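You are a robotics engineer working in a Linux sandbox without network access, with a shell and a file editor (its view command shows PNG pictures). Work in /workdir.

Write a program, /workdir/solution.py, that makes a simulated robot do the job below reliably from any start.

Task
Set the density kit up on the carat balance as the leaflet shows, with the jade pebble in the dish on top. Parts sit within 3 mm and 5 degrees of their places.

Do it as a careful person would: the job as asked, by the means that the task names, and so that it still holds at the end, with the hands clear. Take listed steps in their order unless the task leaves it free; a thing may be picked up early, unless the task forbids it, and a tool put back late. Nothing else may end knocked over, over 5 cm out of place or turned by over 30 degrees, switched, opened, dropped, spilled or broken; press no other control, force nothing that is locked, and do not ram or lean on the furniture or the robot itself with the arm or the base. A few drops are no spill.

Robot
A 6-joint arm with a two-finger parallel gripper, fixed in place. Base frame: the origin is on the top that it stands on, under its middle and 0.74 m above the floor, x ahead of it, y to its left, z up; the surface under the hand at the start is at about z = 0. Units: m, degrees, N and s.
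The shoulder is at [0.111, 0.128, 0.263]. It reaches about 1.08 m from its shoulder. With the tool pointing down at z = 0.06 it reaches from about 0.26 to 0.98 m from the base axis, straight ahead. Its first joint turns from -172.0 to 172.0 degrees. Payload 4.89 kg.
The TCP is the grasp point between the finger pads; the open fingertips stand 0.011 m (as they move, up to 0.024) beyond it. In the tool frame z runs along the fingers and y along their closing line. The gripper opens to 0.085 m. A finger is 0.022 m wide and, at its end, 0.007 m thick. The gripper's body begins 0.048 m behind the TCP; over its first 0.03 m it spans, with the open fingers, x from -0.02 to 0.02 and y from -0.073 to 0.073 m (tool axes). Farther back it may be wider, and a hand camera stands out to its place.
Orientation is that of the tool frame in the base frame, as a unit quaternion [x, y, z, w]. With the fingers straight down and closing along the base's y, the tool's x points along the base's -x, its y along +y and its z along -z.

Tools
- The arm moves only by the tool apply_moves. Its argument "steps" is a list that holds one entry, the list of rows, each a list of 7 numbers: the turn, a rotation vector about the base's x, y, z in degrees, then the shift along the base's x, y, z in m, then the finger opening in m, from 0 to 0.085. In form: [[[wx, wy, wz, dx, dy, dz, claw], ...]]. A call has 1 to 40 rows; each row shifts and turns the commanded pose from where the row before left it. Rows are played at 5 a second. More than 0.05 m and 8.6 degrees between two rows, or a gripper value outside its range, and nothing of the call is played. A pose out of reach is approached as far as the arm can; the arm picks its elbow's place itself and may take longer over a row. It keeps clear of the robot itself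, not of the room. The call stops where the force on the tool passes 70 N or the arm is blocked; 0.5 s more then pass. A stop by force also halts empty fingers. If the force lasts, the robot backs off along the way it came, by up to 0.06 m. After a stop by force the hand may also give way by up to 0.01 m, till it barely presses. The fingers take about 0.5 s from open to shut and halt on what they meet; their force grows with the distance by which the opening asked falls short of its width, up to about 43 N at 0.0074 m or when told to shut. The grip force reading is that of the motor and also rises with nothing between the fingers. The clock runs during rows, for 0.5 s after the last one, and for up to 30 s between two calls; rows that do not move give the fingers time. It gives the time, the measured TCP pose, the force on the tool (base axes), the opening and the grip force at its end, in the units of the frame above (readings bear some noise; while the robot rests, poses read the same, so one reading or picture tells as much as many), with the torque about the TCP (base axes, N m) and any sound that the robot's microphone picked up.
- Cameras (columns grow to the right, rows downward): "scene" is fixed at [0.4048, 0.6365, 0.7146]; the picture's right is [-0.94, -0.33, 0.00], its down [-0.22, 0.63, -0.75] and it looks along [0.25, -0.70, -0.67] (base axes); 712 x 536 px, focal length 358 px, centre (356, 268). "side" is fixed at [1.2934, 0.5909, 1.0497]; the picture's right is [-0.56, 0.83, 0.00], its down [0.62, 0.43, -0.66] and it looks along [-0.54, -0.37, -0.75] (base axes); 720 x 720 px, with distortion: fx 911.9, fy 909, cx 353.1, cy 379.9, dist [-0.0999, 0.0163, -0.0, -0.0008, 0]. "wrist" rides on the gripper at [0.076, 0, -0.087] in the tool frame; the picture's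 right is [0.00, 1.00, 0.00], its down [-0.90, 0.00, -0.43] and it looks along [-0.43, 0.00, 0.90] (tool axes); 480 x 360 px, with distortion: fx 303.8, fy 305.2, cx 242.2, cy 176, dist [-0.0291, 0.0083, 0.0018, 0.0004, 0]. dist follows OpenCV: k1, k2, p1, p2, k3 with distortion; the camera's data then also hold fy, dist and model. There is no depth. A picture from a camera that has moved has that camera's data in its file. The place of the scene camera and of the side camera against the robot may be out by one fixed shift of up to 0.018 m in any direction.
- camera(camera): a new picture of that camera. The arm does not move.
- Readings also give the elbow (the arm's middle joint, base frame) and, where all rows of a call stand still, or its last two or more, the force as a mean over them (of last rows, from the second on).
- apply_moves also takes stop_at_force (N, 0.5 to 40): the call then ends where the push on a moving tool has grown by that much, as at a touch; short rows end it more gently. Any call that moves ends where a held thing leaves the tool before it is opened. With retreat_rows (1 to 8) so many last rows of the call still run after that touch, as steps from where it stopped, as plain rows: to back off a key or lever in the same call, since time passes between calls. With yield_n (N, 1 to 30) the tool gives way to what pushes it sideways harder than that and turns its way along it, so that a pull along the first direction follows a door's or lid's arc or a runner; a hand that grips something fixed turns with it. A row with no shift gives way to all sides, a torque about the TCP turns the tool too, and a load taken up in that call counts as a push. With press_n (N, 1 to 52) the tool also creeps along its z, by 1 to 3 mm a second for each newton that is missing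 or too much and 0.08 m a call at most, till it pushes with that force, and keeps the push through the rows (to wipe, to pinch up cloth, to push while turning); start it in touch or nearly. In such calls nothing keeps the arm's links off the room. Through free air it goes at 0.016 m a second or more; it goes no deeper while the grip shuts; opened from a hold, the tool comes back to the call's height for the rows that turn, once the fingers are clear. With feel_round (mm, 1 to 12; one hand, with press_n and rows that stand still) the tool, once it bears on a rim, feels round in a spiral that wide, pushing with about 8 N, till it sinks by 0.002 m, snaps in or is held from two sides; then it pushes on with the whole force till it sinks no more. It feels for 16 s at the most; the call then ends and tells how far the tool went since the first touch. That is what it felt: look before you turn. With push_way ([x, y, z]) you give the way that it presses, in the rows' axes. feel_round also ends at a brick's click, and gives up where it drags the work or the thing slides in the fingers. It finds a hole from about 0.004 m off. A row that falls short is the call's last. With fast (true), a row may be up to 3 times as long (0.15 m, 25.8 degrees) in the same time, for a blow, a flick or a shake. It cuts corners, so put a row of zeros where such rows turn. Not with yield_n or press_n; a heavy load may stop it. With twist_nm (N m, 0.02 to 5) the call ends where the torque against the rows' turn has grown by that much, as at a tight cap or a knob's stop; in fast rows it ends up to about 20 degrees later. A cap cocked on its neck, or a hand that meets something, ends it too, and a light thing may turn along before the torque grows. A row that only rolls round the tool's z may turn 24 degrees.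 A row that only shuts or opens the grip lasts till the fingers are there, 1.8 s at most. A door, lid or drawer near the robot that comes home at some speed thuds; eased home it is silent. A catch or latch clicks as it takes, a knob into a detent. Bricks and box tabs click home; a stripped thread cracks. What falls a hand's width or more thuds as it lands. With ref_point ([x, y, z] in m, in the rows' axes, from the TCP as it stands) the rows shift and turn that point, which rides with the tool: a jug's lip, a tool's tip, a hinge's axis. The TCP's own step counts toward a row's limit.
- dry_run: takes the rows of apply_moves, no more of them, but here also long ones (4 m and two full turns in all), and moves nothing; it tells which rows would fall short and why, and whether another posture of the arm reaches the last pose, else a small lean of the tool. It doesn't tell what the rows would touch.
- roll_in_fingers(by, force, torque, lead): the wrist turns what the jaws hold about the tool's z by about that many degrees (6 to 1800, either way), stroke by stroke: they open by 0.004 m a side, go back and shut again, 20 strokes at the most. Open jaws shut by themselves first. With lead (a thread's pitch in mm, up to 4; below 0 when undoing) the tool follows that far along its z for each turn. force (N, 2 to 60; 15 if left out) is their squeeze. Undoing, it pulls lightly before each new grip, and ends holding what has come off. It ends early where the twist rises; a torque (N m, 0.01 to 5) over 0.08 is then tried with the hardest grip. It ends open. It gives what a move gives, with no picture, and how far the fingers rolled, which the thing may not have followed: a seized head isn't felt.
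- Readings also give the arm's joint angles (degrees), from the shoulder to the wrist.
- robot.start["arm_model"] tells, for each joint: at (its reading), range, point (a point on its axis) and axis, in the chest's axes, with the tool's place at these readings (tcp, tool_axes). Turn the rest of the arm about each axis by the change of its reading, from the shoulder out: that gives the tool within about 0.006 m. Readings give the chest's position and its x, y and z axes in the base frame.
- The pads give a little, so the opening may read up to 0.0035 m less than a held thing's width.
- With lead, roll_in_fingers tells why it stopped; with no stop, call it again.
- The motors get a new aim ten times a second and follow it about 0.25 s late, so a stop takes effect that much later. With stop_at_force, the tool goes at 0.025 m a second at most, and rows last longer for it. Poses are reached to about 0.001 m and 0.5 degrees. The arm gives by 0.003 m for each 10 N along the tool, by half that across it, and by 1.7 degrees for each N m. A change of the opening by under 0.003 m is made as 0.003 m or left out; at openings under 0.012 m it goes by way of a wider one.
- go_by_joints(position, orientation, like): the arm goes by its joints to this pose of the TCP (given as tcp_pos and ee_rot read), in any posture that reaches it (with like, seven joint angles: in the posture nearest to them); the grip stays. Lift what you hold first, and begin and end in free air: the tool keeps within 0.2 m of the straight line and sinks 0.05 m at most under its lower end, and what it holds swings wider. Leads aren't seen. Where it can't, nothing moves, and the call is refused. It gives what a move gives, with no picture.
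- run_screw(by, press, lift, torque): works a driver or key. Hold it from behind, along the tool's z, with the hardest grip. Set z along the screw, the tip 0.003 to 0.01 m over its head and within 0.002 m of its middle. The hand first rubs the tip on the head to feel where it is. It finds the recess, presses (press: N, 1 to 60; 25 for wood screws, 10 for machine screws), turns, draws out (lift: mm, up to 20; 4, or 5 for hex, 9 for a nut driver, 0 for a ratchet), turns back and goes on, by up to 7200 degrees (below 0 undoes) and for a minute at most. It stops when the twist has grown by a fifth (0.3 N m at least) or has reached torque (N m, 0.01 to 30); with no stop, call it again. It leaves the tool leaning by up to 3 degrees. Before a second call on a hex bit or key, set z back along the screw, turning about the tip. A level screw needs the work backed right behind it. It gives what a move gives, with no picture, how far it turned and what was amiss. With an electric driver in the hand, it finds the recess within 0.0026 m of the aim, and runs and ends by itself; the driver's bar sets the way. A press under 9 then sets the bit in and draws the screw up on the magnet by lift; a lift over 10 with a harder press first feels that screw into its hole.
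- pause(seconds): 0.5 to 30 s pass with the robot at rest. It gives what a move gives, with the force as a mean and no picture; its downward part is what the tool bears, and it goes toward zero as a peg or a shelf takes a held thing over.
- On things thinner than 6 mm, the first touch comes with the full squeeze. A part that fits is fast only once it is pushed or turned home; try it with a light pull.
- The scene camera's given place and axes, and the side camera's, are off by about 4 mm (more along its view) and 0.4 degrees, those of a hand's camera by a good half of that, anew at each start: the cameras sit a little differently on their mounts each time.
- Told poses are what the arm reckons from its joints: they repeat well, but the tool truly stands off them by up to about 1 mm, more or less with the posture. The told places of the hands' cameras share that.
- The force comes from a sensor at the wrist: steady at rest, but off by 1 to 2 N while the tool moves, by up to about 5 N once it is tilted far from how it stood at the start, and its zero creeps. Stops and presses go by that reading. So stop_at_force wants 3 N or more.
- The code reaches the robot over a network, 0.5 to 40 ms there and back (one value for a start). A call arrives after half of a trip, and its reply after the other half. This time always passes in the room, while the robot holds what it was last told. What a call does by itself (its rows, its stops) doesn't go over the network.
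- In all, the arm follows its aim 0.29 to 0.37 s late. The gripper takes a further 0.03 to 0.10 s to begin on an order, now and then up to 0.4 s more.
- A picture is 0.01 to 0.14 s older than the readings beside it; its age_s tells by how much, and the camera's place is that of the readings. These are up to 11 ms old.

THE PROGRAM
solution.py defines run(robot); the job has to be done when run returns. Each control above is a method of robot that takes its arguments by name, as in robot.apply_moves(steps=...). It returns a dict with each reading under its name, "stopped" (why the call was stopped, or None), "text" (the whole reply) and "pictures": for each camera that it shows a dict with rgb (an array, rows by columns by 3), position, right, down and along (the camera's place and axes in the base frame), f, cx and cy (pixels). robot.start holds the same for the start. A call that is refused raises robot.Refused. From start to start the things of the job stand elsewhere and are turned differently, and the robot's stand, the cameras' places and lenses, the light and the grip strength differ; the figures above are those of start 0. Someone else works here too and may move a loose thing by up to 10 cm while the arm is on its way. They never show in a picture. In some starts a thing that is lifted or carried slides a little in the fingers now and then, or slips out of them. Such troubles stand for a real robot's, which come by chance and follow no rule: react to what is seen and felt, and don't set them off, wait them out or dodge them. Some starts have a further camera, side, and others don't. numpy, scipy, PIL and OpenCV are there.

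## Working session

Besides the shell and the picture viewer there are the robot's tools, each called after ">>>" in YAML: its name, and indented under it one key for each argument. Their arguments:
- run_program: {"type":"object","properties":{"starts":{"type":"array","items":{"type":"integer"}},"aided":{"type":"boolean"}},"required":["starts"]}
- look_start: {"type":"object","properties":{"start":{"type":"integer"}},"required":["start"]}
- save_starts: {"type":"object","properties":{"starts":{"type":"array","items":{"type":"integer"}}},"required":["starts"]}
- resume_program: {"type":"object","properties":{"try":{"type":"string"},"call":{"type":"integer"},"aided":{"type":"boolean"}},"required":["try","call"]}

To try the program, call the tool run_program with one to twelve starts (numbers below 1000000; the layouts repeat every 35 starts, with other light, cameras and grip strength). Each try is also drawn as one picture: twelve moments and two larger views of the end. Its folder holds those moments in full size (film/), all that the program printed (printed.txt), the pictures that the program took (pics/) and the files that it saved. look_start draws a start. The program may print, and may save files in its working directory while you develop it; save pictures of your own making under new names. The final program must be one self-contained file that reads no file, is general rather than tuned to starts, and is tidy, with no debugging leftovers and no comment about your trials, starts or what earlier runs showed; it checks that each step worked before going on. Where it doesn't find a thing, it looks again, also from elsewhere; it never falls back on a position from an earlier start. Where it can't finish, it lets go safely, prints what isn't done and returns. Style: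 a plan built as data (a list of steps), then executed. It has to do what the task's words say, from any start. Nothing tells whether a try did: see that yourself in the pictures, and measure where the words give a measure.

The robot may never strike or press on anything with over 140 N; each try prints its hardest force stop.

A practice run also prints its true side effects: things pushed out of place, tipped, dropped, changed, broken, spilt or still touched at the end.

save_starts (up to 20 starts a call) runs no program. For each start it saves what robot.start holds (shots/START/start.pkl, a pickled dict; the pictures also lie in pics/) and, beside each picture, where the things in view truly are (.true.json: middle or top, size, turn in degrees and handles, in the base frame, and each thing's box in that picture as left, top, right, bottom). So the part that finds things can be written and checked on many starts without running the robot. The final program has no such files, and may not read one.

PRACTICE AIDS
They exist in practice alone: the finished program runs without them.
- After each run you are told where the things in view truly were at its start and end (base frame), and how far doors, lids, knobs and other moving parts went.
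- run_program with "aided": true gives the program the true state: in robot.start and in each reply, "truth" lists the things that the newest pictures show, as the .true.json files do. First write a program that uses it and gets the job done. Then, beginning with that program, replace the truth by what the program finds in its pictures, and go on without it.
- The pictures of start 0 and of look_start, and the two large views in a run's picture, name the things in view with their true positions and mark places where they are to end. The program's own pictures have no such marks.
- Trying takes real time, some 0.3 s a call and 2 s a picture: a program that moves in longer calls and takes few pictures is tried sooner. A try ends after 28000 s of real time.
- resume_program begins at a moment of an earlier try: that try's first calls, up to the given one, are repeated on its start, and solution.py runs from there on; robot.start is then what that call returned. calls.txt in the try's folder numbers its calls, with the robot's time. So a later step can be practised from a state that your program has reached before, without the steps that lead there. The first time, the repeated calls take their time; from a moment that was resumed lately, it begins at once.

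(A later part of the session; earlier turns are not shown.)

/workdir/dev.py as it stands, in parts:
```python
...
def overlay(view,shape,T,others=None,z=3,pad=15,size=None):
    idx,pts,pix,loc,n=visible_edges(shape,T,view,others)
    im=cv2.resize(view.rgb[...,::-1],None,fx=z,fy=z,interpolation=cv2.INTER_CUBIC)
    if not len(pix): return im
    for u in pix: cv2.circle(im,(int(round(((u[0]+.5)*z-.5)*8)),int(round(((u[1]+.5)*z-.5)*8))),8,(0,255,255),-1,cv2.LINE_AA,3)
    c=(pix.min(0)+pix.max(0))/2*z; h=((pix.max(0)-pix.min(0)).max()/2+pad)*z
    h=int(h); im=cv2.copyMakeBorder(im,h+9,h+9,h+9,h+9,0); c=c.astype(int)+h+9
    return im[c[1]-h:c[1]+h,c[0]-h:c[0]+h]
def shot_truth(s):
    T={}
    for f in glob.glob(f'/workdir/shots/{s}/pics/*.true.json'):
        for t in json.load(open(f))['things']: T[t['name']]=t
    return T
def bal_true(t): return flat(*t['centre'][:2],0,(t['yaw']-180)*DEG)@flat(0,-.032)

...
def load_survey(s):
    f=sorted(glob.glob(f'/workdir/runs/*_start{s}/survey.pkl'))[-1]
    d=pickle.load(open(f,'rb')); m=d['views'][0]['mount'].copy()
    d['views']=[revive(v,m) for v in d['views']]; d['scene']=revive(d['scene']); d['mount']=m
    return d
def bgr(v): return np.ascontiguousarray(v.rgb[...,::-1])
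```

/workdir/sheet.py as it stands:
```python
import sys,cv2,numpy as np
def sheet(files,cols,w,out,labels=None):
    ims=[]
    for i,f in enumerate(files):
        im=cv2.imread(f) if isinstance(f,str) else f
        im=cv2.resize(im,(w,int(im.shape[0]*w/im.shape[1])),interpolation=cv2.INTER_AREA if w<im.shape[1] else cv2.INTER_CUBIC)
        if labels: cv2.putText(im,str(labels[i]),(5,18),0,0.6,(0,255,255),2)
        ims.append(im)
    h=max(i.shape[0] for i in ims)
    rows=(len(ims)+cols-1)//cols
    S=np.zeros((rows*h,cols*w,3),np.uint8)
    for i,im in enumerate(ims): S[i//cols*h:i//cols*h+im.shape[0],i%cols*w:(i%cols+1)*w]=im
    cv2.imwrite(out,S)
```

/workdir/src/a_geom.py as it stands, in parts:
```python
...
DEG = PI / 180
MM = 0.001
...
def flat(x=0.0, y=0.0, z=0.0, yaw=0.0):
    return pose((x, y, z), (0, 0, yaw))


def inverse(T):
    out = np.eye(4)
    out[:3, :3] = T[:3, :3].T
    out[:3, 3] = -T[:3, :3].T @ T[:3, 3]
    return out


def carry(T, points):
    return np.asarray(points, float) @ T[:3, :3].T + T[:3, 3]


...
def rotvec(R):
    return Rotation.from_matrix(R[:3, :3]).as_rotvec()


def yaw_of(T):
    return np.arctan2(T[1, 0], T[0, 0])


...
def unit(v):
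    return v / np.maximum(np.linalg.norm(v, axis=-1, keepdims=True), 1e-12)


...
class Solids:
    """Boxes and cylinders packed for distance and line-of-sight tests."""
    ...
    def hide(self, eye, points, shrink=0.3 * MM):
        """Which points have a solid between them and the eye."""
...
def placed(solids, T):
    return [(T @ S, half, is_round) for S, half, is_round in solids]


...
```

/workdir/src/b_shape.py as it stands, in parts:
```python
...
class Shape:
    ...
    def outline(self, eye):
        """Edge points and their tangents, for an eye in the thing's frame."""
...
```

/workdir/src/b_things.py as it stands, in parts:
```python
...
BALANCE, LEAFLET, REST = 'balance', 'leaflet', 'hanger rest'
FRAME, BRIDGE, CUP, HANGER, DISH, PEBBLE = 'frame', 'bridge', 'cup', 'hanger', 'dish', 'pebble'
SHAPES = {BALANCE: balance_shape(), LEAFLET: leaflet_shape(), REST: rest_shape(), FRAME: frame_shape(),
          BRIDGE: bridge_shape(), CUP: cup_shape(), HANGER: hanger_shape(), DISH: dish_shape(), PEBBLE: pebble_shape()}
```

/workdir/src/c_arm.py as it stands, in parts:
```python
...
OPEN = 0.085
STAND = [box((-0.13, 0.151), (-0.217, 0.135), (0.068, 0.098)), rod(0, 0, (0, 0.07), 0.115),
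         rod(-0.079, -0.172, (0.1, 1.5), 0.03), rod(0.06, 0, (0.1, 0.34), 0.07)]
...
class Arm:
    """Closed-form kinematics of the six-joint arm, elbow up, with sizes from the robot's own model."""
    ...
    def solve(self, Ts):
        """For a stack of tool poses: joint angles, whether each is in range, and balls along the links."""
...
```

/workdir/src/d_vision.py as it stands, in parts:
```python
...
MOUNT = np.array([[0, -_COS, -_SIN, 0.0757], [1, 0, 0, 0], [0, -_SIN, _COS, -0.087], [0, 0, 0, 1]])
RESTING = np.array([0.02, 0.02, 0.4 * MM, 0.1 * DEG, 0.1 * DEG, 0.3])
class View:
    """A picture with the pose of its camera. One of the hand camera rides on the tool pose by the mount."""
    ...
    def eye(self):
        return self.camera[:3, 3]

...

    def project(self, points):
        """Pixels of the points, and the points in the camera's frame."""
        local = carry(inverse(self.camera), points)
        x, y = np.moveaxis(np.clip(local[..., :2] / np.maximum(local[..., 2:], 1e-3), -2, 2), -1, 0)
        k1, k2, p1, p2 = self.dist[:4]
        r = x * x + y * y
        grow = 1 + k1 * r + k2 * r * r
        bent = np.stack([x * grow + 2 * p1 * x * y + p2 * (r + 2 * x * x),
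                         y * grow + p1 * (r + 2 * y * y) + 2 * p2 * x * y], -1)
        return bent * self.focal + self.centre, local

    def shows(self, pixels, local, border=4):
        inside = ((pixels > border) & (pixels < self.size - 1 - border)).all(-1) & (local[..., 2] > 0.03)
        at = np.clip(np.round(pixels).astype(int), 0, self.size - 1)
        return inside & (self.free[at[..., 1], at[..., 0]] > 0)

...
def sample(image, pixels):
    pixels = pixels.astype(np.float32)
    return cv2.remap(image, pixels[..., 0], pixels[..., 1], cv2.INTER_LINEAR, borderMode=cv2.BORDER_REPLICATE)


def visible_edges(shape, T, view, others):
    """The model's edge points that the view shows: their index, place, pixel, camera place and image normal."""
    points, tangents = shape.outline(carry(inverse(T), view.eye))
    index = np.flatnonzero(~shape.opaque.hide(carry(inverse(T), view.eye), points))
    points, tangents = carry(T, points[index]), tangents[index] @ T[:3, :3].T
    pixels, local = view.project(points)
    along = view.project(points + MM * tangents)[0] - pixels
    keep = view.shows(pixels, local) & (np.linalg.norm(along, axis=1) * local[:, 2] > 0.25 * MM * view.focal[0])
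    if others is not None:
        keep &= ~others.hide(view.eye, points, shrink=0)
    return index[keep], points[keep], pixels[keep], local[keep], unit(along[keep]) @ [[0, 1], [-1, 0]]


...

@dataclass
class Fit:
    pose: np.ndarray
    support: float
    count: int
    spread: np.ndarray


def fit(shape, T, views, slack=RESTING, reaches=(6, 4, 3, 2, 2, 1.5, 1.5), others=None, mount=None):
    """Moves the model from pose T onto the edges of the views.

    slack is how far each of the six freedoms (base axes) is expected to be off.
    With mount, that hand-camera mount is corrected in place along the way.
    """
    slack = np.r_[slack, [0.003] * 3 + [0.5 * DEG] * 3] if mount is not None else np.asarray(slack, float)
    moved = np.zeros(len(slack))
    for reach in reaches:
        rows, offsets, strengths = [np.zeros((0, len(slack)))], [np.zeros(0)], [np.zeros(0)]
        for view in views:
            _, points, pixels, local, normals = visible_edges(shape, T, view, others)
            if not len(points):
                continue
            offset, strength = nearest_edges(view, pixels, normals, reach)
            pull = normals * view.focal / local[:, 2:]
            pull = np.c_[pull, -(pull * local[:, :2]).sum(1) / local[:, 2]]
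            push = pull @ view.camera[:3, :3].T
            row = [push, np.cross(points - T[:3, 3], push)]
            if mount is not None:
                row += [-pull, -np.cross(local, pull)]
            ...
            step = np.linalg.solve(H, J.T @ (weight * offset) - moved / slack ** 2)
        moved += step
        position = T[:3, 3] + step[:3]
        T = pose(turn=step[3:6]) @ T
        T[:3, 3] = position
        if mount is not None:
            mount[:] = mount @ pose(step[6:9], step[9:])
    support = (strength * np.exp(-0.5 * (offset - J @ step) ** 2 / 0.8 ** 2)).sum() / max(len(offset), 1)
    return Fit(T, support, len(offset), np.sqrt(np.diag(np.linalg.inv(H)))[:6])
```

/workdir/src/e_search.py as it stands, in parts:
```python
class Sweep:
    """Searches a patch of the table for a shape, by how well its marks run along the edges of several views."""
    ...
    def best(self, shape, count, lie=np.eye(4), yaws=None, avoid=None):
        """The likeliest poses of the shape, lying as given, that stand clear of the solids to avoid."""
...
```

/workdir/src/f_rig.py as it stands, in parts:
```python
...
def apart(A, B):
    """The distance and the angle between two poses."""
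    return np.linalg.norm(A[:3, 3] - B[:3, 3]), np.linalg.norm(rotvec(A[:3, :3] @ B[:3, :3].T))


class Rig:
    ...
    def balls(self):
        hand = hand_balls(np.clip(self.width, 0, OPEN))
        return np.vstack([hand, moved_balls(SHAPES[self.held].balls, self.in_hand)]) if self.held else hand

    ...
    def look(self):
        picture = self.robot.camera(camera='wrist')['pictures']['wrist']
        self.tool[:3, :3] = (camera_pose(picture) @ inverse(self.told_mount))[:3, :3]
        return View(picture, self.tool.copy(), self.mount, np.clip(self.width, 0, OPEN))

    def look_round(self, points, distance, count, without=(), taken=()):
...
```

View /workdir/v/a.png

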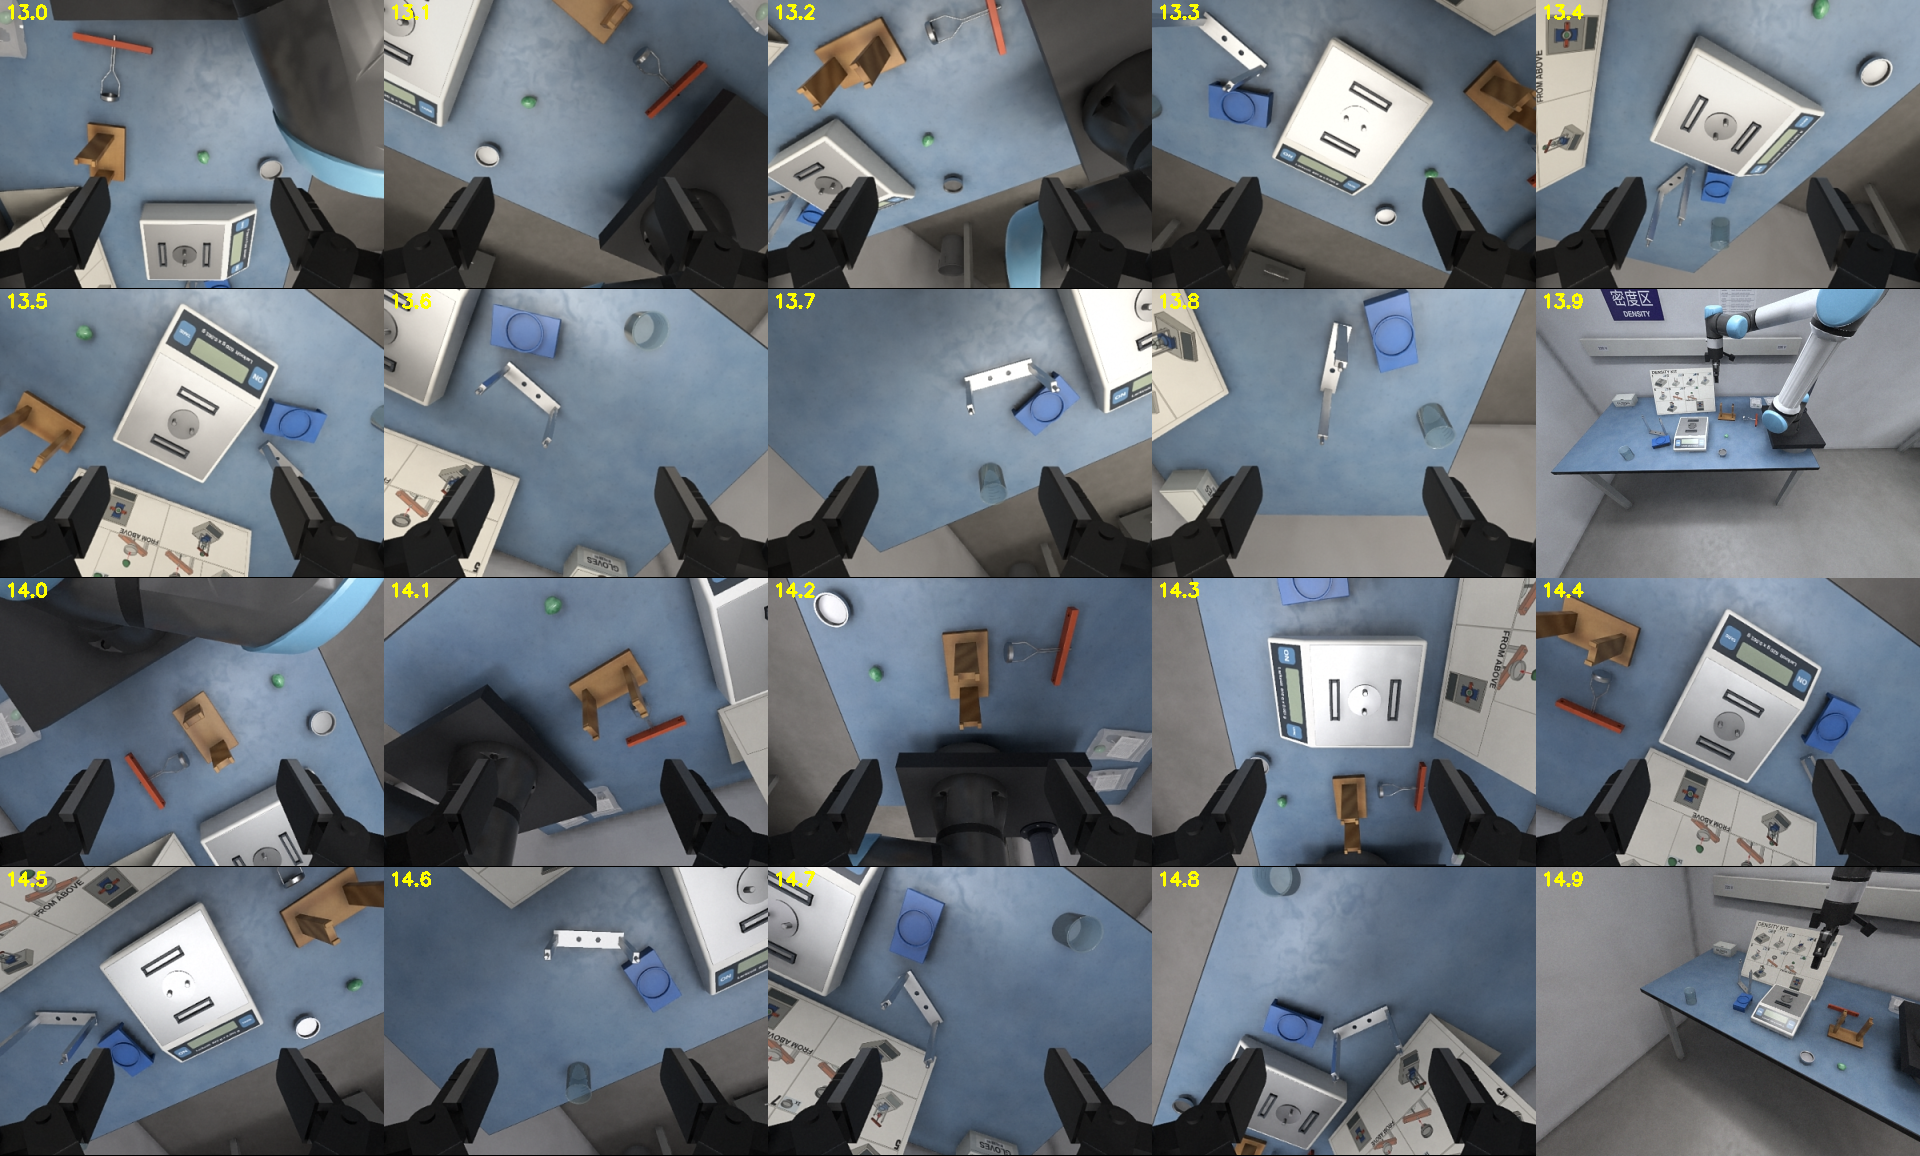

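```bash
cd /workdir && cat > t_det.py <<'E'
from dev import *
TN={FRAME:'weighing frame',BRIDGE:'beaker bridge',CUP:'density cup',HANGER:'basket hanger',DISH:'weighing dish',PEBBLE:'jade pebble',REST:'hanger rest',LEAFLET:'leaflet',BALANCE:'carat balance'}
MID={FRAME:(0,0,.072),BRIDGE:(0,0,.018),CUP:(0,0,.035),HANGER:(0,0,.053),DISH:(0,0,.011),PEBBLE:(0,0,.008),REST:(0,0,.056),LEAFLET:(0,-.0965,.133),BALANCE:(0,.032,.04)}
if __name__=='__main__':
  for s in map(int,sys.argv[1:]):
    d=load_survey(s); tr=shot_truth(s); V=d['views']; m=d['mount']
    t0=time.time()
    f=fit(SHAPES[BALANCE],d['T'],V,RESTING,(12,8,6,4,3,2,2),mount=m); f=fit(SHAPES[BALANCE],f.pose,V,RESTING,(3,2,2,1.5,1.5),mount=m); B=f.pose
    X=inverse(MOUNT)@m
    print('==',s,'bal %.2f'%f.support,(X[:3,3]*1000).round(1),(rotvec(X)/DEG).round(2))
    places={BALANCE:B}
    sw=Sweep(V,B,(-0.6,0.6),(-0.33,0.28),0.005)
    for name in (LEAFLET,REST,BRIDGE,FRAME,HANGER,DISH,CUP):
        sh=SHAPES[name]; t0=time.time()
        avoid=Solids(STAND+[x for n,T in places.items() for x in placed(SHAPES[n].solids,T)])
        others=Solids(STAND+[x for n,T in places.items() for x in placed(SHAPES[n].blockers,T)])
        G=sw.best(sh,6,avoid=avoid,yaws=np.arange(-20,21,1.2)*DEG if name==LEAFLET else None); t1=time.time()
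        F=[fit(sh,g,V,others=others) for g in G]
        o=sorted(range(len(F)),key=lambda i:-F[i].support); b=F[o[0]]
        run=[F[i].support for i in o if apart(F[i].pose,b.pose)[0]>0.01]
        e=np.linalg.norm(carry(b.pose,MID[name])-tr[TN[name]]['centre'])*1000 if TN[name] in tr else -1
        print(f' {name[:6]} #{o[0]} {b.support:.2f}/{run[0] if run else 0:.2f} e{e:.0f} t{t1-t0:.1f}+{time.time()-t1:.1f}',end=' |')
        places[name]=b.pose
    print()
E
python t_det.py 0 1 2 3 4 5 6 42 8 9 10 11 12 13 14
```

```text
== 0 bal 0.75 [ 1.4 -1.   4.8] [-0.14  0.06  0.1 ]
 leafle #0 0.79/0.59 e1 t0.9+0.4 | hanger #0 0.89/0.57 e1 t0.5+0.4 | bridge #0 0.64/0.40 e1 t0.2+1.7 | frame #0 0.49/0.40 e8 t0.5+1.7 | hanger #0 0.80/0.33 e1 t0.4+1.2 | dish #0 0.58/0.40 e1 t0.0+0.7 | cup #0 0.76/0.42 e1 t0.1+0.7 |
== 1 bal 0.57 [ 1.3 -2.1 -1.1] [-0.31  0.24 -0.52]
 leafle #0 0.68/0.49 e3 t1.0+0.4 | hanger #3 0.73/0.68 e501 t0.5+0.3 | bridge #0 0.53/0.37 e2 t0.2+1.6 | frame #0 0.60/0.25 e1 t0.5+1.6 | hanger #0 0.56/0.30 e5 t0.4+1.2 | dish #0 0.55/0.37 e4 t0.0+0.7 | cup #1 0.55/0.28 e1 t0.1+0.8 |
== 2 bal 0.79 [ 0.2 -1.   0.8] [-0.23 -0.02 -0.1 ]
 leafle #0 0.83/0.47 e-1 t1.0+0.4 | hanger #0 0.86/0.55 e-1 t0.5+0.4 | bridge #0 0.71/0.41 e1 t0.2+1.6 | frame #0 0.83/0.38 e1 t0.5+1.6 | hanger #0 0.86/0.42 e0 t0.5+1.2 | dish #1 0.97/0.70 e639 t0.0+0.7 | cup #0 0.77/0.45 e0 t0.1+0.7 |
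== 3 bal 0.60 [-5.   3.3 -2.8] [ 0.54  0.92 -0.73]
 leafle #0 0.60/0.47 e-1 t1.0+0.4 | hanger #2 0.70/0.65 e378 t0.5+0.3 | bridge #0 0.55/0.40 e1 t0.2+1.7 | frame #0 0.48/0.30 e4 t0.5+1.7 | hanger #0 0.75/0.27 e4 t0.5+1.3 | dish #0 0.57/0.46 e1 t0.0+0.7 | cup #0 0.72/0.37 e4 t0.1+0.7 |
== 4 bal 0.35 [-10.6   2.9  -0.9] [ 0.44  1.4  -0.03]
 leafle #0 0.50/0.44 e-1 t0.9+0.4 | hanger #4 0.38/0.37 e-1 t0.5+0.3 | bridge #0 0.44/0.40 e2 t0.3+1.8 | frame #0 0.38/0.32 e2 t0.5+1.6 | hanger #0 0.52/0.38 e4 t0.5+1.2 | dish #2 0.47/0.42 e220 t0.0+0.7 | cup #0 0.49/0.39 e4 t0.1+0.7 |
== 5 bal 0.76 [ 0.4  1.2 -3.1] [0.07 0.06 0.11]
 leafle #0 0.84/0.69 e-1 t0.9+0.4 | hanger #0 0.88/0.50 e1 t0.5+0.3 | bridge #0 0.62/0.37 e1 t0.2+1.5 | frame #0 0.76/0.38 e0 t0.5+1.8 | hanger #0 0.79/0.42 e1 t0.5+1.3 | dish #1 0.93/0.59 e310 t0.0+0.7 | cup #0 0.67/0.37 e0 t0.1+0.7 |
== 6 bal 0.80 [-0.1  0.5 -5. ] [-0.3  -0.07 -0.06]
 leafle #0 0.89/0.58 e2 t1.0+0.4 | hanger #0 0.82/0.62 e1 t0.6+0.6 | bridge #0 0.68/0.44 e3 t0.2+1.7 | frame #0 0.82/0.42 e2 t0.7+1.7 | hanger #0 0.85/0.39 e1 t0.5+1.4 | dish #0 0.71/0.40 e1 t0.0+0.8 | cup #0 0.79/0.31 e2 t0.1+0.8 |
== 42 bal 0.41 [-10.3  -2.1  -5.3] [-0.23  1.19 -0.44]
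 leafle #0 0.47/0.42 e3 t1.0+0.4 | hanger #4 0.72/0.58 e143 t0.5+0.3 | bridge #0 0.46/0.28 e3 t0.2+1.6 | frame #0 0.46/0.40 e3 t0.5+1.5 | hanger #0 0.59/0.35 e4 t0.5+1.2 | dish #5 0.57/0.45 e436 t0.0+0.7 | cup #3 0.35/0.35 e214 t0.1+0.7 |
== 8 bal 0.77 [0.3 0.2 0.2] [-0.3   0.35  0.  ]
 leafle #0 0.88/0.63 e1 t0.9+0.4 | hanger #0 0.85/0.47 e1 t0.5+0.3 | bridge #0 0.65/0.50 e1 t0.2+1.5 | frame #0 0.79/0.38 e0 t0.5+1.6 | hanger #0 0.85/0.42 e0 t0.5+1.3 | dish #0 0.66/0.64 e1 t0.0+0.7 | cup #5 0.80/0.73 e753 t0.1+0.7 |
== 9 bal 0.76 [-0.6  1.6  1.1] [-0.13 -0.24 -0.27]
 leafle #0 0.89/0.61 e-1 t0.9+0.4 | hanger #0 0.88/0.47 e-1 t0.5+0.3 | bridge #0 0.60/0.31 e2 t0.2+1.5 | frame #0 0.78/0.40 e2 t0.5+1.5 | hanger #0 0.75/0.36 e1 t0.5+1.1 | dish #0 0.61/0.36 e1 t0.0+0.7 | cup #0 0.75/0.38 e1 t0.1+0.7 |
== 10 bal 0.50 [-1.7  2.1 -0.1] [-0.04  0.25 -0.59]
 leafle #0 0.66/0.48 e-1 t1.0+0.4 | hanger #0 0.68/0.55 e1 t0.5+0.3 | bridge #0 0.57/0.40 e5 t0.2+1.6 | frame #0 0.48/0.47 e1 t0.5+1.6 | hanger #0 0.63/0.43 e3 t0.4+1.3 | dish #1 0.92/0.62 e450 t0.0+0.7 | cup #0 0.69/0.45 e5 t0.1+0.7 |
== 11 bal 0.63 [ 3.  -5.5 -1.4] [-0.79 -0.12  0.16]
 leafle #0 0.74/0.63 e-1 t0.9+0.4 | hanger #5 0.74/0.57 e303 t0.5+0.3 | bridge #0 0.52/0.37 e1 t0.2+1.6 | frame #0 0.50/0.33 e2 t0.5+1.6 | hanger #0 0.57/0.37 e2 t0.5+1.2 | dish #0 0.56/0.36 e1 t0.0+0.6 | cup #0 0.51/0.35 e2 t0.1+0.6 |
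== 12 bal 0.38 [-2.1 -0.1 -0.3] [0.34 0.05 0.25]
 leafle #0 0.73/0.51 e2 t0.9+0.4 | hanger #0 0.64/0.61 e2 t0.4+0.3 | bridge #0 0.57/0.50 e1 t0.2+1.5 | frame #0 0.55/0.38 e2 t0.5+1.5 | hanger #0 0.73/0.20 e1 t0.5+1.2 | dish #1 0.93/0.62 e248 t0.0+0.7 | cup #0 0.59/0.33 e1 t0.1+0.7 |
== 13 bal 0.77 [ 1.3 -0.6 -4.2] [-0.33  0.14 -0.35]
 leafle #0 0.83/0.55 e3 t0.9+0.3 | hanger #0 0.89/0.68 e1 t0.5+0.3 | bridge #0 0.70/0.47 e1 t0.2+1.6 | frame #0 0.80/0.44 e2 t0.5+1.5 | hanger #0 0.31/0.26 e769 t0.5+1.3 | dish #0 0.69/0.42 e1 t0.0+0.7 | cup #0 0.73/0.47 e1 t0.1+0.7 |
== 14 bal 0.47 [-2.6 -1.8  1.2] [-0.12  0.62 -0.32]
 leafle #0 0.61/0.50 e1 t0.9+0.4 | hanger #4 0.65/0.63 e317 t0.5+0.3 | bridge #0 0.48/0.48 e2 t0.2+1.6 | frame #0 0.52/0.26 e4 t0.5+1.6 | hanger #3 0.42/0.39 e312 t0.5+1.2 | dish #0 0.52/0.39 e4 t0.0+0.7 | cup #5 0.48/0.46 e991 t0.1+0.7 |
```

```bash
cd /workdir && python - <<'E'
import re
s=open('src/d_vision.py').read()
s=s.replace('''    def project(self, points):''','''    def cover(self, balls):
        """Masks what lies behind these balls."""
        rays = self.rays(np.stack(np.meshgrid(*(np.arange(0, n, 4) + 1.5 for n in self.size)), -1))
        toward = balls[:, :3] - self.eye
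        clear = (rays @ toward.T < np.sqrt(np.maximum((toward ** 2).sum(1) - balls[:, 3] ** 2, 0))).all(1)
        clear = clear.reshape(-1, len(range(0, self.size[0], 4))).astype(np.uint8)
        self.free &= cv2.resize(clear, tuple(self.size.tolist()), interpolation=cv2.INTER_NEAREST)

    def project(self, points):''')
s=s.replace('''    count: int
    spread: np.ndarray
''','''    seen: float
    spread: np.ndarray

    @property
    def merit(self):
        """The share of the edges that the pictures bear out, held down where little of the thing is seen."""
        return self.support * min(1.0, self.seen + 0.3)
''')
s=s.replace("return Fit(T, support, len(offset), np.sqrt","return Fit(T, support, len(offset) / len(shape.edges), np.sqrt")
open('src/d_vision.py','w').write(s)
s=open('src/f_rig.py').read()
s=s.replace('''        return View(picture, self.tool.copy(), self.mount, np.clip(self.width, 0, OPEN))
''','''        view = View(picture, self.tool.copy(), self.mount, np.clip(self.width, 0, OPEN))
        view.cover(np.c_[self.arm.solve(self.tool[None])[3][0], np.full(5, 0.075)])
        return view
''')
open('src/f_rig.py','w').write(s)
s=open('dev.py').read()
s=s.replace("    return d\ndef bgr","""    arm=Arm(d['start'])
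    for v in d['views']: v.cover(np.c_[arm.solve(v.tool[None])[3][0], np.full(5, 0.075)])
    return d
def bgr""")
open('dev.py','w').write(s)
E
cat > t_bal.py <<'E'
from dev import *
for s in map(int,sys.argv[1:]):
    d=load_survey(s); tr=shot_truth(s); V=d['views']; m=d['mount']; sh=SHAPES[BALANCE]
    t0=time.time()
    sw=Sweep(V,d['T'],(-0.2,0.2),(-0.2,0.25),0.005)
    G=sw.best(sh,3,yaws=np.arange(-3,3.1,1.5)*DEG)
    F=sorted([fit(sh,g,V) for g in G],key=lambda f:-f.merit); f=F[0]; s0=f.support
    for k in range(2): f=fit(sh,f.pose,V,RESTING,(3,3,2,2,1.5),mount=m)
    X=inverse(MOUNT)@m
    print('==',s,'bal %.2f %.2f'%(s0,f.support),(X[:3,3]*1000).round(1),(rotvec(X)/DEG).round(2),'%.0f'%(apart(f.pose,d['T'])[0]*1000),'%.1f'%(time.time()-t0))
    if s in (13,14): cv2.imwrite(f'v/m{s}.png',bgr(V[0])*V[0].free[...,None])
E
python t_bal.py 0 1 2 3 4 5 6 42 8 9 10 11 12 13 14
```

```text
== 0 bal 0.51 0.75 [ 1.4 -0.2  3.7] [-0.1   0.07  0.12] 12 1.0
== 1 bal 0.64 0.79 [ 1.5 -0.8  0. ] [-0.24  0.18  0.23] 12 1.0
== 2 bal 0.74 0.79 [ 0.3 -1.4  1.3] [-0.25 -0.03 -0.1 ] 5 1.0
== 3 bal 0.63 0.79 [-0.   1.7 -4. ] [0.23 0.15 0.06] 11 1.0
== 4 bal 0.47 0.69 [ 1.2  0.5 -0.5] [-0.2  -0.03 -0.18] 11 0.9
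== 5 bal 0.62 0.76 [ 0.4  1.2 -2.9] [0.07 0.06 0.12] 9 0.9
== 6 bal 0.58 0.80 [-0.1 -0.1 -3.6] [-0.29 -0.08 -0.06] 5 0.9
== 42 bal 0.49 0.55 [ 0.4  3.  -2.5] [ 0.22 -0.24  0.29] 14 0.9
== 8 bal 0.50 0.58 [-3.6 -0.7 -0.1] [-0.07  0.79 -0.01] 6 0.9
== 9 bal 0.49 0.65 [-3.7  3.   1.2] [ 0.1   0.28 -1.15] 6 1.0
== 10 bal 0.58 0.79 [-1.1  2.7  0.8] [ 0.1  -0.02  0.32] 11 0.9
== 11 bal 0.56 0.78 [ 2.1 -1.8  1.8] [-0.43 -0.19  0.03] 15 0.9
== 12 bal 0.65 0.76 [-1.1  1.6  1.9] [ 0.3  -0.1   0.15] 18 1.0
== 13 bal 0.49 0.60 [-3.9 -7.  -1.8] [-0.87  0.41 -0.13] 7 1.0
== 14 bal 0.55 0.80 [ 0.1 -0.4 -4.5] [ 0.25 -0.09 -0.02] 13 1.0
```

```bash
cd /workdir && cat > v1.py <<'E'
from dev import *
ims=[]
for s in (8,13):
    d=load_survey(s); tr=shot_truth(s); V=d['views']; m=d['mount']; sh=SHAPES[BALANCE]
    sw=Sweep(V,d['T'],(-0.2,0.2),(-0.2,0.25),0.005)
    G=sw.best(sh,3,yaws=np.arange(-3,3.1,1.5)*DEG)
    X=inverse(bal_true(tr['carat balance'])) if 'carat balance' in tr else np.eye(4)
    for g in G:
        f=fit(sh,g,V); print(((X@g)[:3,3]*1000).round(1),round(yaw_of(X@g)/DEG,2),((X@f.pose)[:3,3]*1000).round(1),round(yaw_of(X@f.pose)/DEG,2),f.support)
    f=fit(sh,G[0],V)
    ims+=[overlay(V[i],sh,f.pose,pad=5) for i in (3,4,5)]
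sheet(ims,3,640,'v/a.png')
E
python v1.py
```

```text
[ 0.5 -1.7  0. ] 0.03 [-0.6 -2.7 -1.1] 0.05 0.5005334624546485
[ 0.5 33.3  0. ] 1.53 [-0.7 33.3 -0.3] 0.83 0.2831569618873358
[  0.5 -46.7   0. ] 1.53 [  0.2 -46.9   0.4] 1.8 0.31363044879164087
[-1.5 -2.2  0. ] 0.04 [ 0.  -3.1 -0.7] 0.58 0.4874093147653896
[-1.6 92.8  0. ] 3.04 [-0.9 94.2 -0.8] 2.37 0.3063348865190835
[ -1.5 -37.2   0. ] -1.46 [  0.2 -37.1  -0.3] -1.28 0.28410887003698637
```

View /workdir/v/a.png

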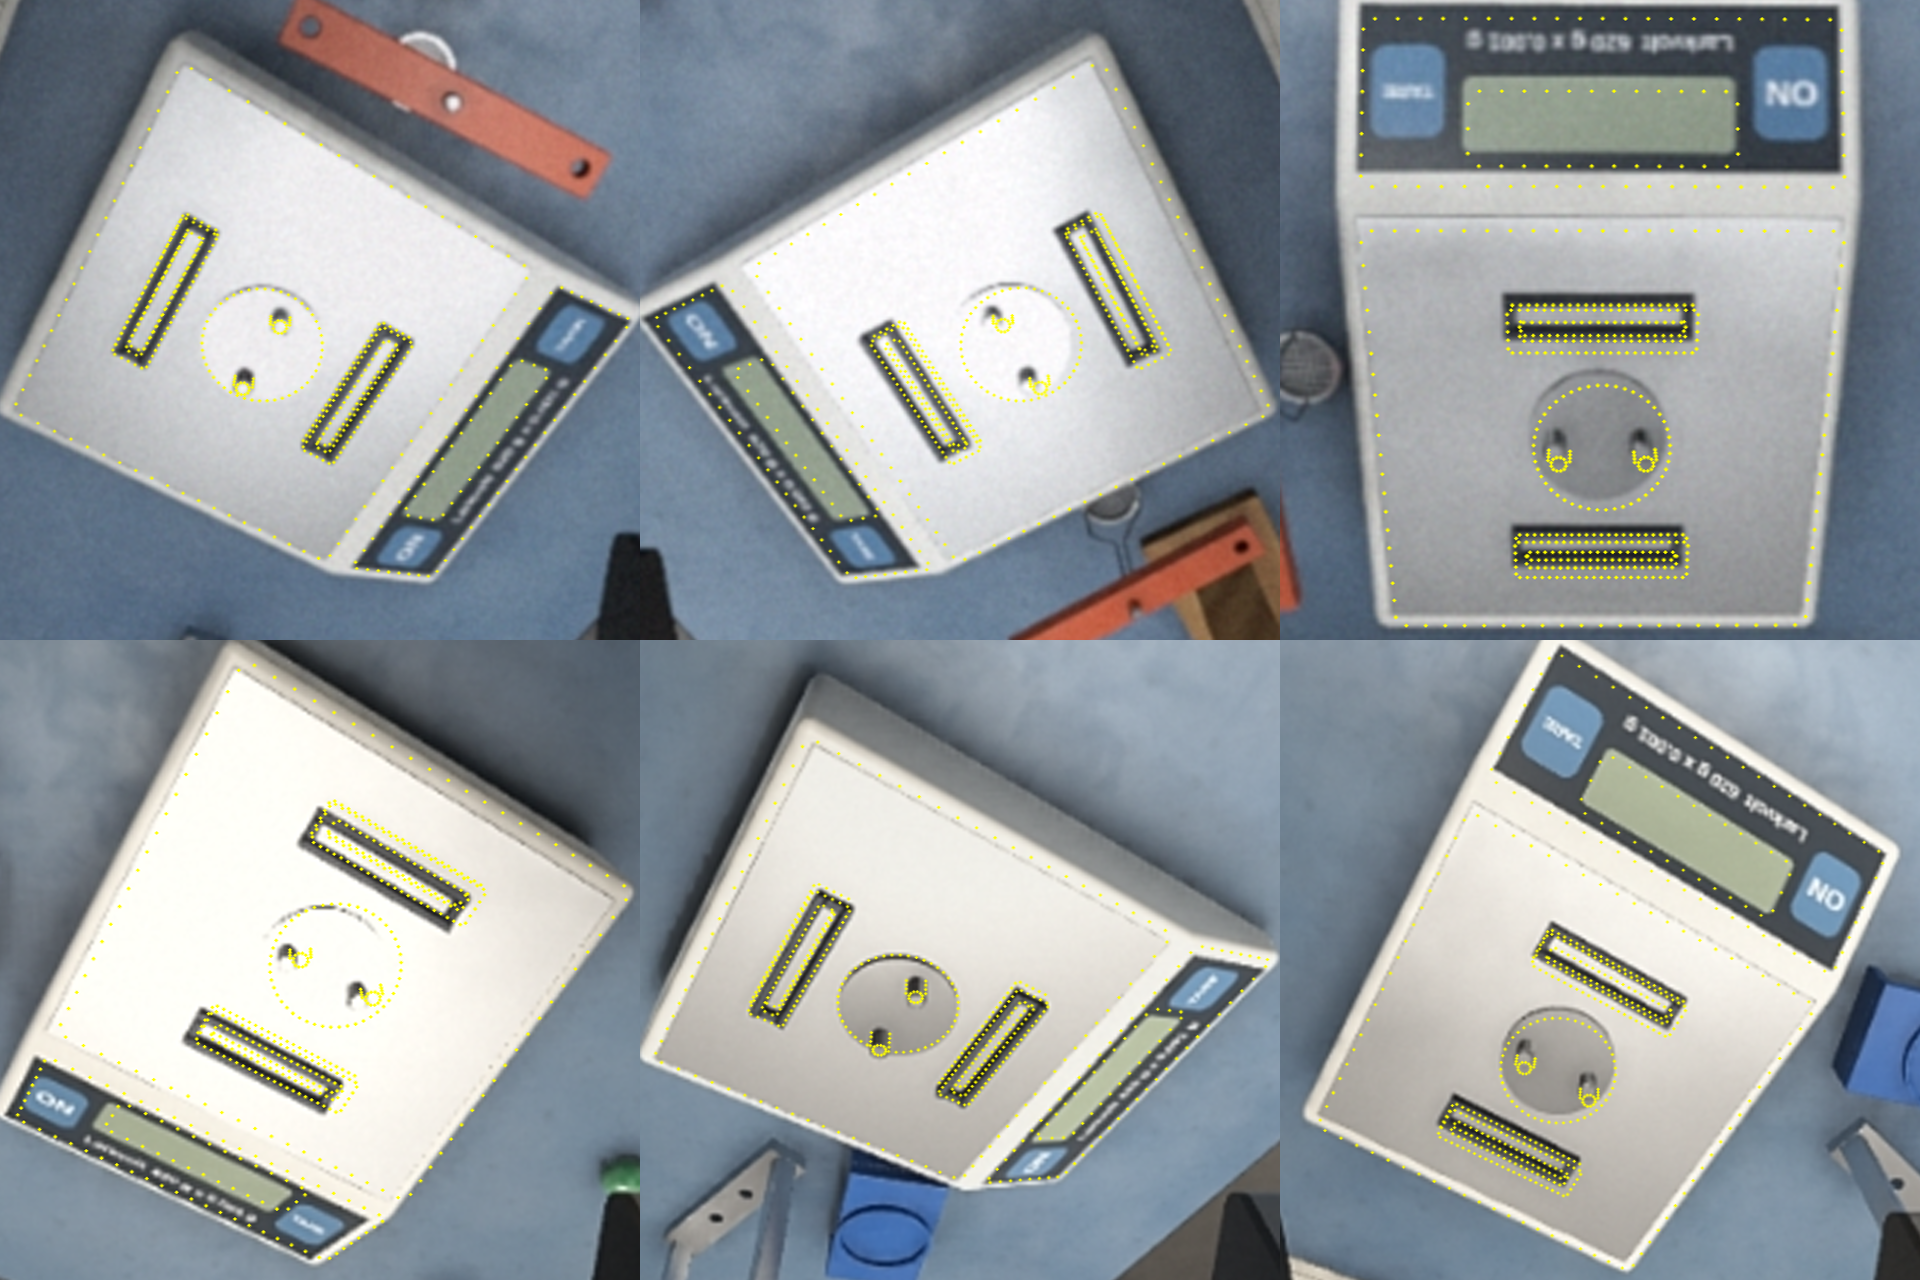

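```bash
cd /workdir && python - <<'E'
s=open('src/d_vision.py').read()
a=s.index('def visible_edges'); b=s.index('@dataclass')
new='''def unhidden(shape, T, view, others):
    """Which of the model's edge points lie in the picture with nothing in front of them."""
    eye = carry(inverse(T), view.eye)
    points = shape.outline(eye)[0]
    index = np.flatnonzero(view.shows(*view.project(carry(T, points))))
    index = index[~shape.opaque.hide(eye, points[index])]
    return index if others is None else index[~others.hide(view.eye, carry(T, points[index]), shrink=0)]


def project_edges(shape, T, view, index):
    """For these edge points, unless seen end-on: their place, pixel, place before the camera and image normal."""
    points, tangents = shape.outline(carry(inverse(T), view.eye))
    points, tangents = carry(T, points[index]), tangents[index] @ T[:3, :3].T
    pixels, local = view.project(points)
    along = view.project(points + MM * tangents)[0] - pixels
    keep = np.linalg.norm(along, axis=1) * local[:, 2] > 0.25 * MM * view.focal[0]
    return points[keep], pixels[keep], local[keep], unit(along[keep]) @ [[0, 1], [-1, 0]]


def nearest_edges(view, pixels, normals, reach):
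    """For each pixel the offset along its normal to the likeliest picture edge, and that edge's strength.

    With a long reach, the shift that suits most pixels decides between edges that run side by side.
    """
    steps = np.arange(-np.ceil(reach) - 1.5, np.ceil(reach) + 1.6, 0.5)
    across = pixels[:, None] + steps[None, :, None] * normals[:, None]
    along = (normals @ [[0, 1], [-1, 0]])[:, None]
    profile = sum(sample(view.light, across + side * along) for side in (-1.2, 0, 1.2)) / 3
    profile /= (profile.mean(1, keepdims=True) + 0.01) ** 0.7
    slope = np.linalg.norm(profile[:, 2:] - profile[:, :-2], axis=2)
    before, middle, after = slope[:, :-2], slope[:, 1:-1], slope[:, 2:]
    steps, rows = steps[2:-2], np.arange(len(pixels))
    strength = np.where((middle >= before) & (middle > after), middle ** 2 / (middle ** 2 + 0.035 ** 2), 0)
    worth, expected, width = strength * middle ** 0.25, np.zeros((len(pixels), 1)), 0.6 * reach
    if reach > 2:
        shifts = np.array([s for s in itertools.product(np.arange(-reach, reach + 1), repeat=2) if np.hypot(*s) <= reach])
        wide = ndimage.gaussian_filter1d(worth, 1.6, axis=1)
        votes = wide[rows[:, None], np.round((normals @ shifts.T - steps[0]) * 2).astype(int)].sum(0)
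        expected = normals @ shifts[np.argmax(votes * (1 - 0.15 * (shifts ** 2).sum(1) / reach ** 2))][:, None]
        width = 0.8 + 0.2 * reach
    best = np.argmax(worth * np.exp(-0.5 * ((steps - expected) / width) ** 2), 1)
    bend = np.minimum(before[rows, best] - 2 * middle[rows, best] + after[rows, best], -1e-9)
    nudge = np.clip(0.5 * (before[rows, best] - after[rows, best]) / bend, -0.5, 0.5)
    return steps[best] + 0.5 * nudge, strength[rows, best]


'''
s=s[:a]+new+s[b:]
s=s.replace('''    for reach in reaches:
        rows,''','''    for stage, reach in enumerate(reaches):
        if stage % 3 == 0:
            shown = [unhidden(shape, T, view, others) for view in views]
        rows,''')
s=s.replace('''        for view in views:
            _, points, pixels, local, normals = visible_edges(shape, T, view, others)
            if not len(points):''','''        for view, index in zip(views, shown):
            points, pixels, local, normals = project_edges(shape, T, view, index)
            if not len(points):''')
s=s.replace("reaches=(6, 4, 3, 2, 2, 1.5, 1.5)","reaches=(6, 4, 3, 2, 1.5, 1.5)")
open('src/d_vision.py','w').write(s)
s=open('dev.py').read()
s=s.replace("idx,pts,pix,loc,n=visible_edges(shape,T,view,others)","pts,pix,loc,n=project_edges(shape,T,view,unhidden(shape,T,view,others))")
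open('dev.py','w').write(s)
s=open('t_bal.py').read()
s=s.replace("for k in range(2): f=fit(sh,f.pose,V,RESTING,(3,3,2,2,1.5),mount=m)","for k in range(1): f=fit(sh,f.pose,V,RESTING,(6,6,4,3,2,1.5,1.5),mount=m)")
open('t_bal.py','w').write(s)
E
python t_bal.py 0 1 2 3 4 5 6 42 8 9 10 11 12 13 14
```

```text
== 0 bal 0.51 0.75 [ 1.4 -0.1  3.6] [-0.1   0.06  0.12] 12 0.6
== 1 bal 0.65 0.79 [ 1.4 -0.8  0.2] [-0.22  0.19  0.23] 12 0.7
== 2 bal 0.74 0.79 [ 0.3 -1.4  1.3] [-0.24 -0.03 -0.1 ] 5 0.6
== 3 bal 0.63 0.79 [ 0.2  1.8 -4.4] [0.21 0.12 0.05] 11 0.7
== 4 bal 0.47 0.71 [1.4 0.9 0.2] [-0.13 -0.02 -0.2 ] 12 0.6
== 5 bal 0.62 0.76 [ 0.5  1.1 -2.8] [0.07 0.06 0.11] 9 0.7
== 6 bal 0.59 0.80 [-0.1 -0.3 -3. ] [-0.28 -0.07 -0.06] 5 0.6
== 42 bal 0.48 0.77 [ 1.3 -0.6 -4.2] [0.05 0.06 0.02] 10 0.6
== 8 bal 0.53 0.77 [ 0.3 -0.5  2.2] [-0.25  0.35 -0.  ] 8 0.6
== 9 bal 0.48 0.76 [-0.4  1.2  1.5] [-0.14 -0.26 -0.27] 6 0.6
== 10 bal 0.58 0.79 [-0.7  2.3  1.2] [ 0.09 -0.07  0.32] 11 0.6
== 11 bal 0.56 0.78 [ 2.  -1.5  2. ] [-0.38 -0.18  0.03] 15 0.6
== 12 bal 0.65 0.76 [-1.1  1.6  1.8] [ 0.29 -0.1   0.15] 18 0.7
== 13 bal 0.50 0.77 [ 0.1 -1.6 -1.6] [-0.26  0.28 -0.31] 9 0.6
== 14 bal 0.57 0.80 [ 0.1 -0.9 -3.5] [ 0.25 -0.08 -0.02] 13 0.6
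```

```bash
cd /workdir && cat > t_col.py <<'E'
from dev import *
from t_det import TN
P={HANGER:[(x,0,.04) for x in (-.04,-.03,.03,.04)],BRIDGE:[(x,y,.012) for x in (-.015,.015) for y in (-.038,0,.038)],REST:[(x,y,-.045) for x in (-.015,.015) for y in (-.02,.02)],PEBBLE:[(0,0,.001),(.003,0,.001),(-.003,0,.001),(0,.003,.001)],'table':[(.0,.06,-.035),(0.06,0,-.035),(0,-.06,-.035)]}
for s in (0,1,2,3,4,5,6,42,8,9,10,11,12):
    d=load_survey(s); tr=shot_truth(s); print(s,end=' ')
    for n,pts in P.items():
        t=tr.get(TN[n if n!='table' else CUP])
        if not t: continue
        X=carry(flat(*t['centre'],t['yaw']*DEG),pts); C=[]
        for v in d['views']:
            px,lo=v.project(X); ok=v.shows(px,lo)
            if ok.any(): C.append(sample(v.rgb,px[None,ok])[0])
        C=np.vstack(C).astype(float); S=C.sum(1)+30
        q=lambda a:'%3.0f/%3.0f'%tuple(np.percentile(a*100,(30,70)))
        print(n[:6],'r-g',q((C[:,0]-C[:,1])/S),'b-g',q((C[:,2]-C[:,1])/S),end=' | ')
    print()
E
python t_col.py
```

```text
0 hanger r-g  23/ 27 b-g  -8/ -7 | bridge r-g  -8/ -6 b-g  11/ 14 | hanger r-g  11/ 12 b-g -12/-11 | pebble r-g -11/ -8 b-g -12/-10 | table r-g  -4/ -4 b-g   2/  3 | 
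1 hanger r-g  24/ 26 b-g  -8/ -7 | bridge r-g  -9/ -7 b-g  12/ 15 | hanger r-g   8/ 10 b-g -10/ -9 | pebble r-g -16/-14 b-g -11/-10 | table r-g  -6/ -5 b-g   4/  5 | 
2 hanger r-g  19/ 23 b-g  -6/ -5 | bridge r-g  -9/ -7 b-g  15/ 17 | pebble r-g -11/ 18 b-g  -8/ -6 | table r-g  -4/ -3 b-g   4/  5 | 
3 hanger r-g  23/ 28 b-g  -9/ -7 | bridge r-g -10/ -8 b-g  15/ 17 | hanger r-g   9/ 10 b-g -10/ -9 | pebble r-g -15/-13 b-g -10/ -9 | table r-g  -5/ -5 b-g   5/  5 | 
4 hanger r-g  24/ 26 b-g  -8/ -7 | bridge r-g  -8/ -6 b-g  11/ 15 | pebble r-g -12/ -9 b-g -10/ -8 | table r-g  -4/ -3 b-g   3/  4 | 
5 hanger r-g  30/ 32 b-g -10/ -9 | bridge r-g  -9/ -4 b-g   8/ 15 | hanger r-g  11/ 12 b-g -12/-11 | pebble r-g -10/ -8 b-g -13/-11 | table r-g  -3/ -2 b-g   1/  2 | 
6 hanger r-g  22/ 26 b-g  -7/ -6 | bridge r-g -10/ -8 b-g  14/ 17 | hanger r-g   8/ 10 b-g -10/ -8 | pebble r-g -14/-10 b-g  -9/ -6 | table r-g  -6/ -6 b-g   5/  6 | 
42 hanger r-g  20/ 25 b-g  -8/ -6 | bridge r-g -11/ -9 b-g  15/ 17 | hanger r-g   8/  9 b-g  -9/ -8 | pebble r-g -14/-11 b-g -11/-10 | table r-g  -4/ -4 b-g   3/  4 | 
8 hanger r-g  25/ 27 b-g  -8/ -6 | bridge r-g -10/ -9 b-g  17/ 19 | hanger r-g   9/ 10 b-g -10/ -8 | pebble r-g -12/-10 b-g  -7/ -6 | table r-g  -6/ -5 b-g   5/  6 | 
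9 hanger r-g  22/ 25 b-g  -7/ -6 | bridge r-g -11/ -9 b-g  16/ 18 | pebble r-g -10/ -9 b-g  -8/ -7 | table r-g  -4/ -4 b-g   3/  4 | 
10 hanger r-g  16/ 23 b-g  -7/ -4 | bridge r-g  -9/ -7 b-g  13/ 16 | hanger r-g  11/ 12 b-g -11/-10 | pebble r-g -14/-10 b-g -11/ -9 | table r-g  -4/ -3 b-g   4/  4 | 
11 hanger r-g  28/ 29 b-g  -9/ -8 | bridge r-g  -8/ -7 b-g  12/ 15 | hanger r-g  10/ 12 b-g -10/-10 | pebble r-g -12/-10 b-g  -9/ -8 | table r-g  -5/ -4 b-g   3/  4 | 
12 hanger r-g  22/ 24 b-g  -7/ -6 | bridge r-g  -9/ -6 b-g  12/ 17 | hanger r-g  10/ 11 b-g  -9/ -9 | pebble r-g -13/-12 b-g -11/-10 | table r-g  -4/ -3 b-g   4/  5 | 
```

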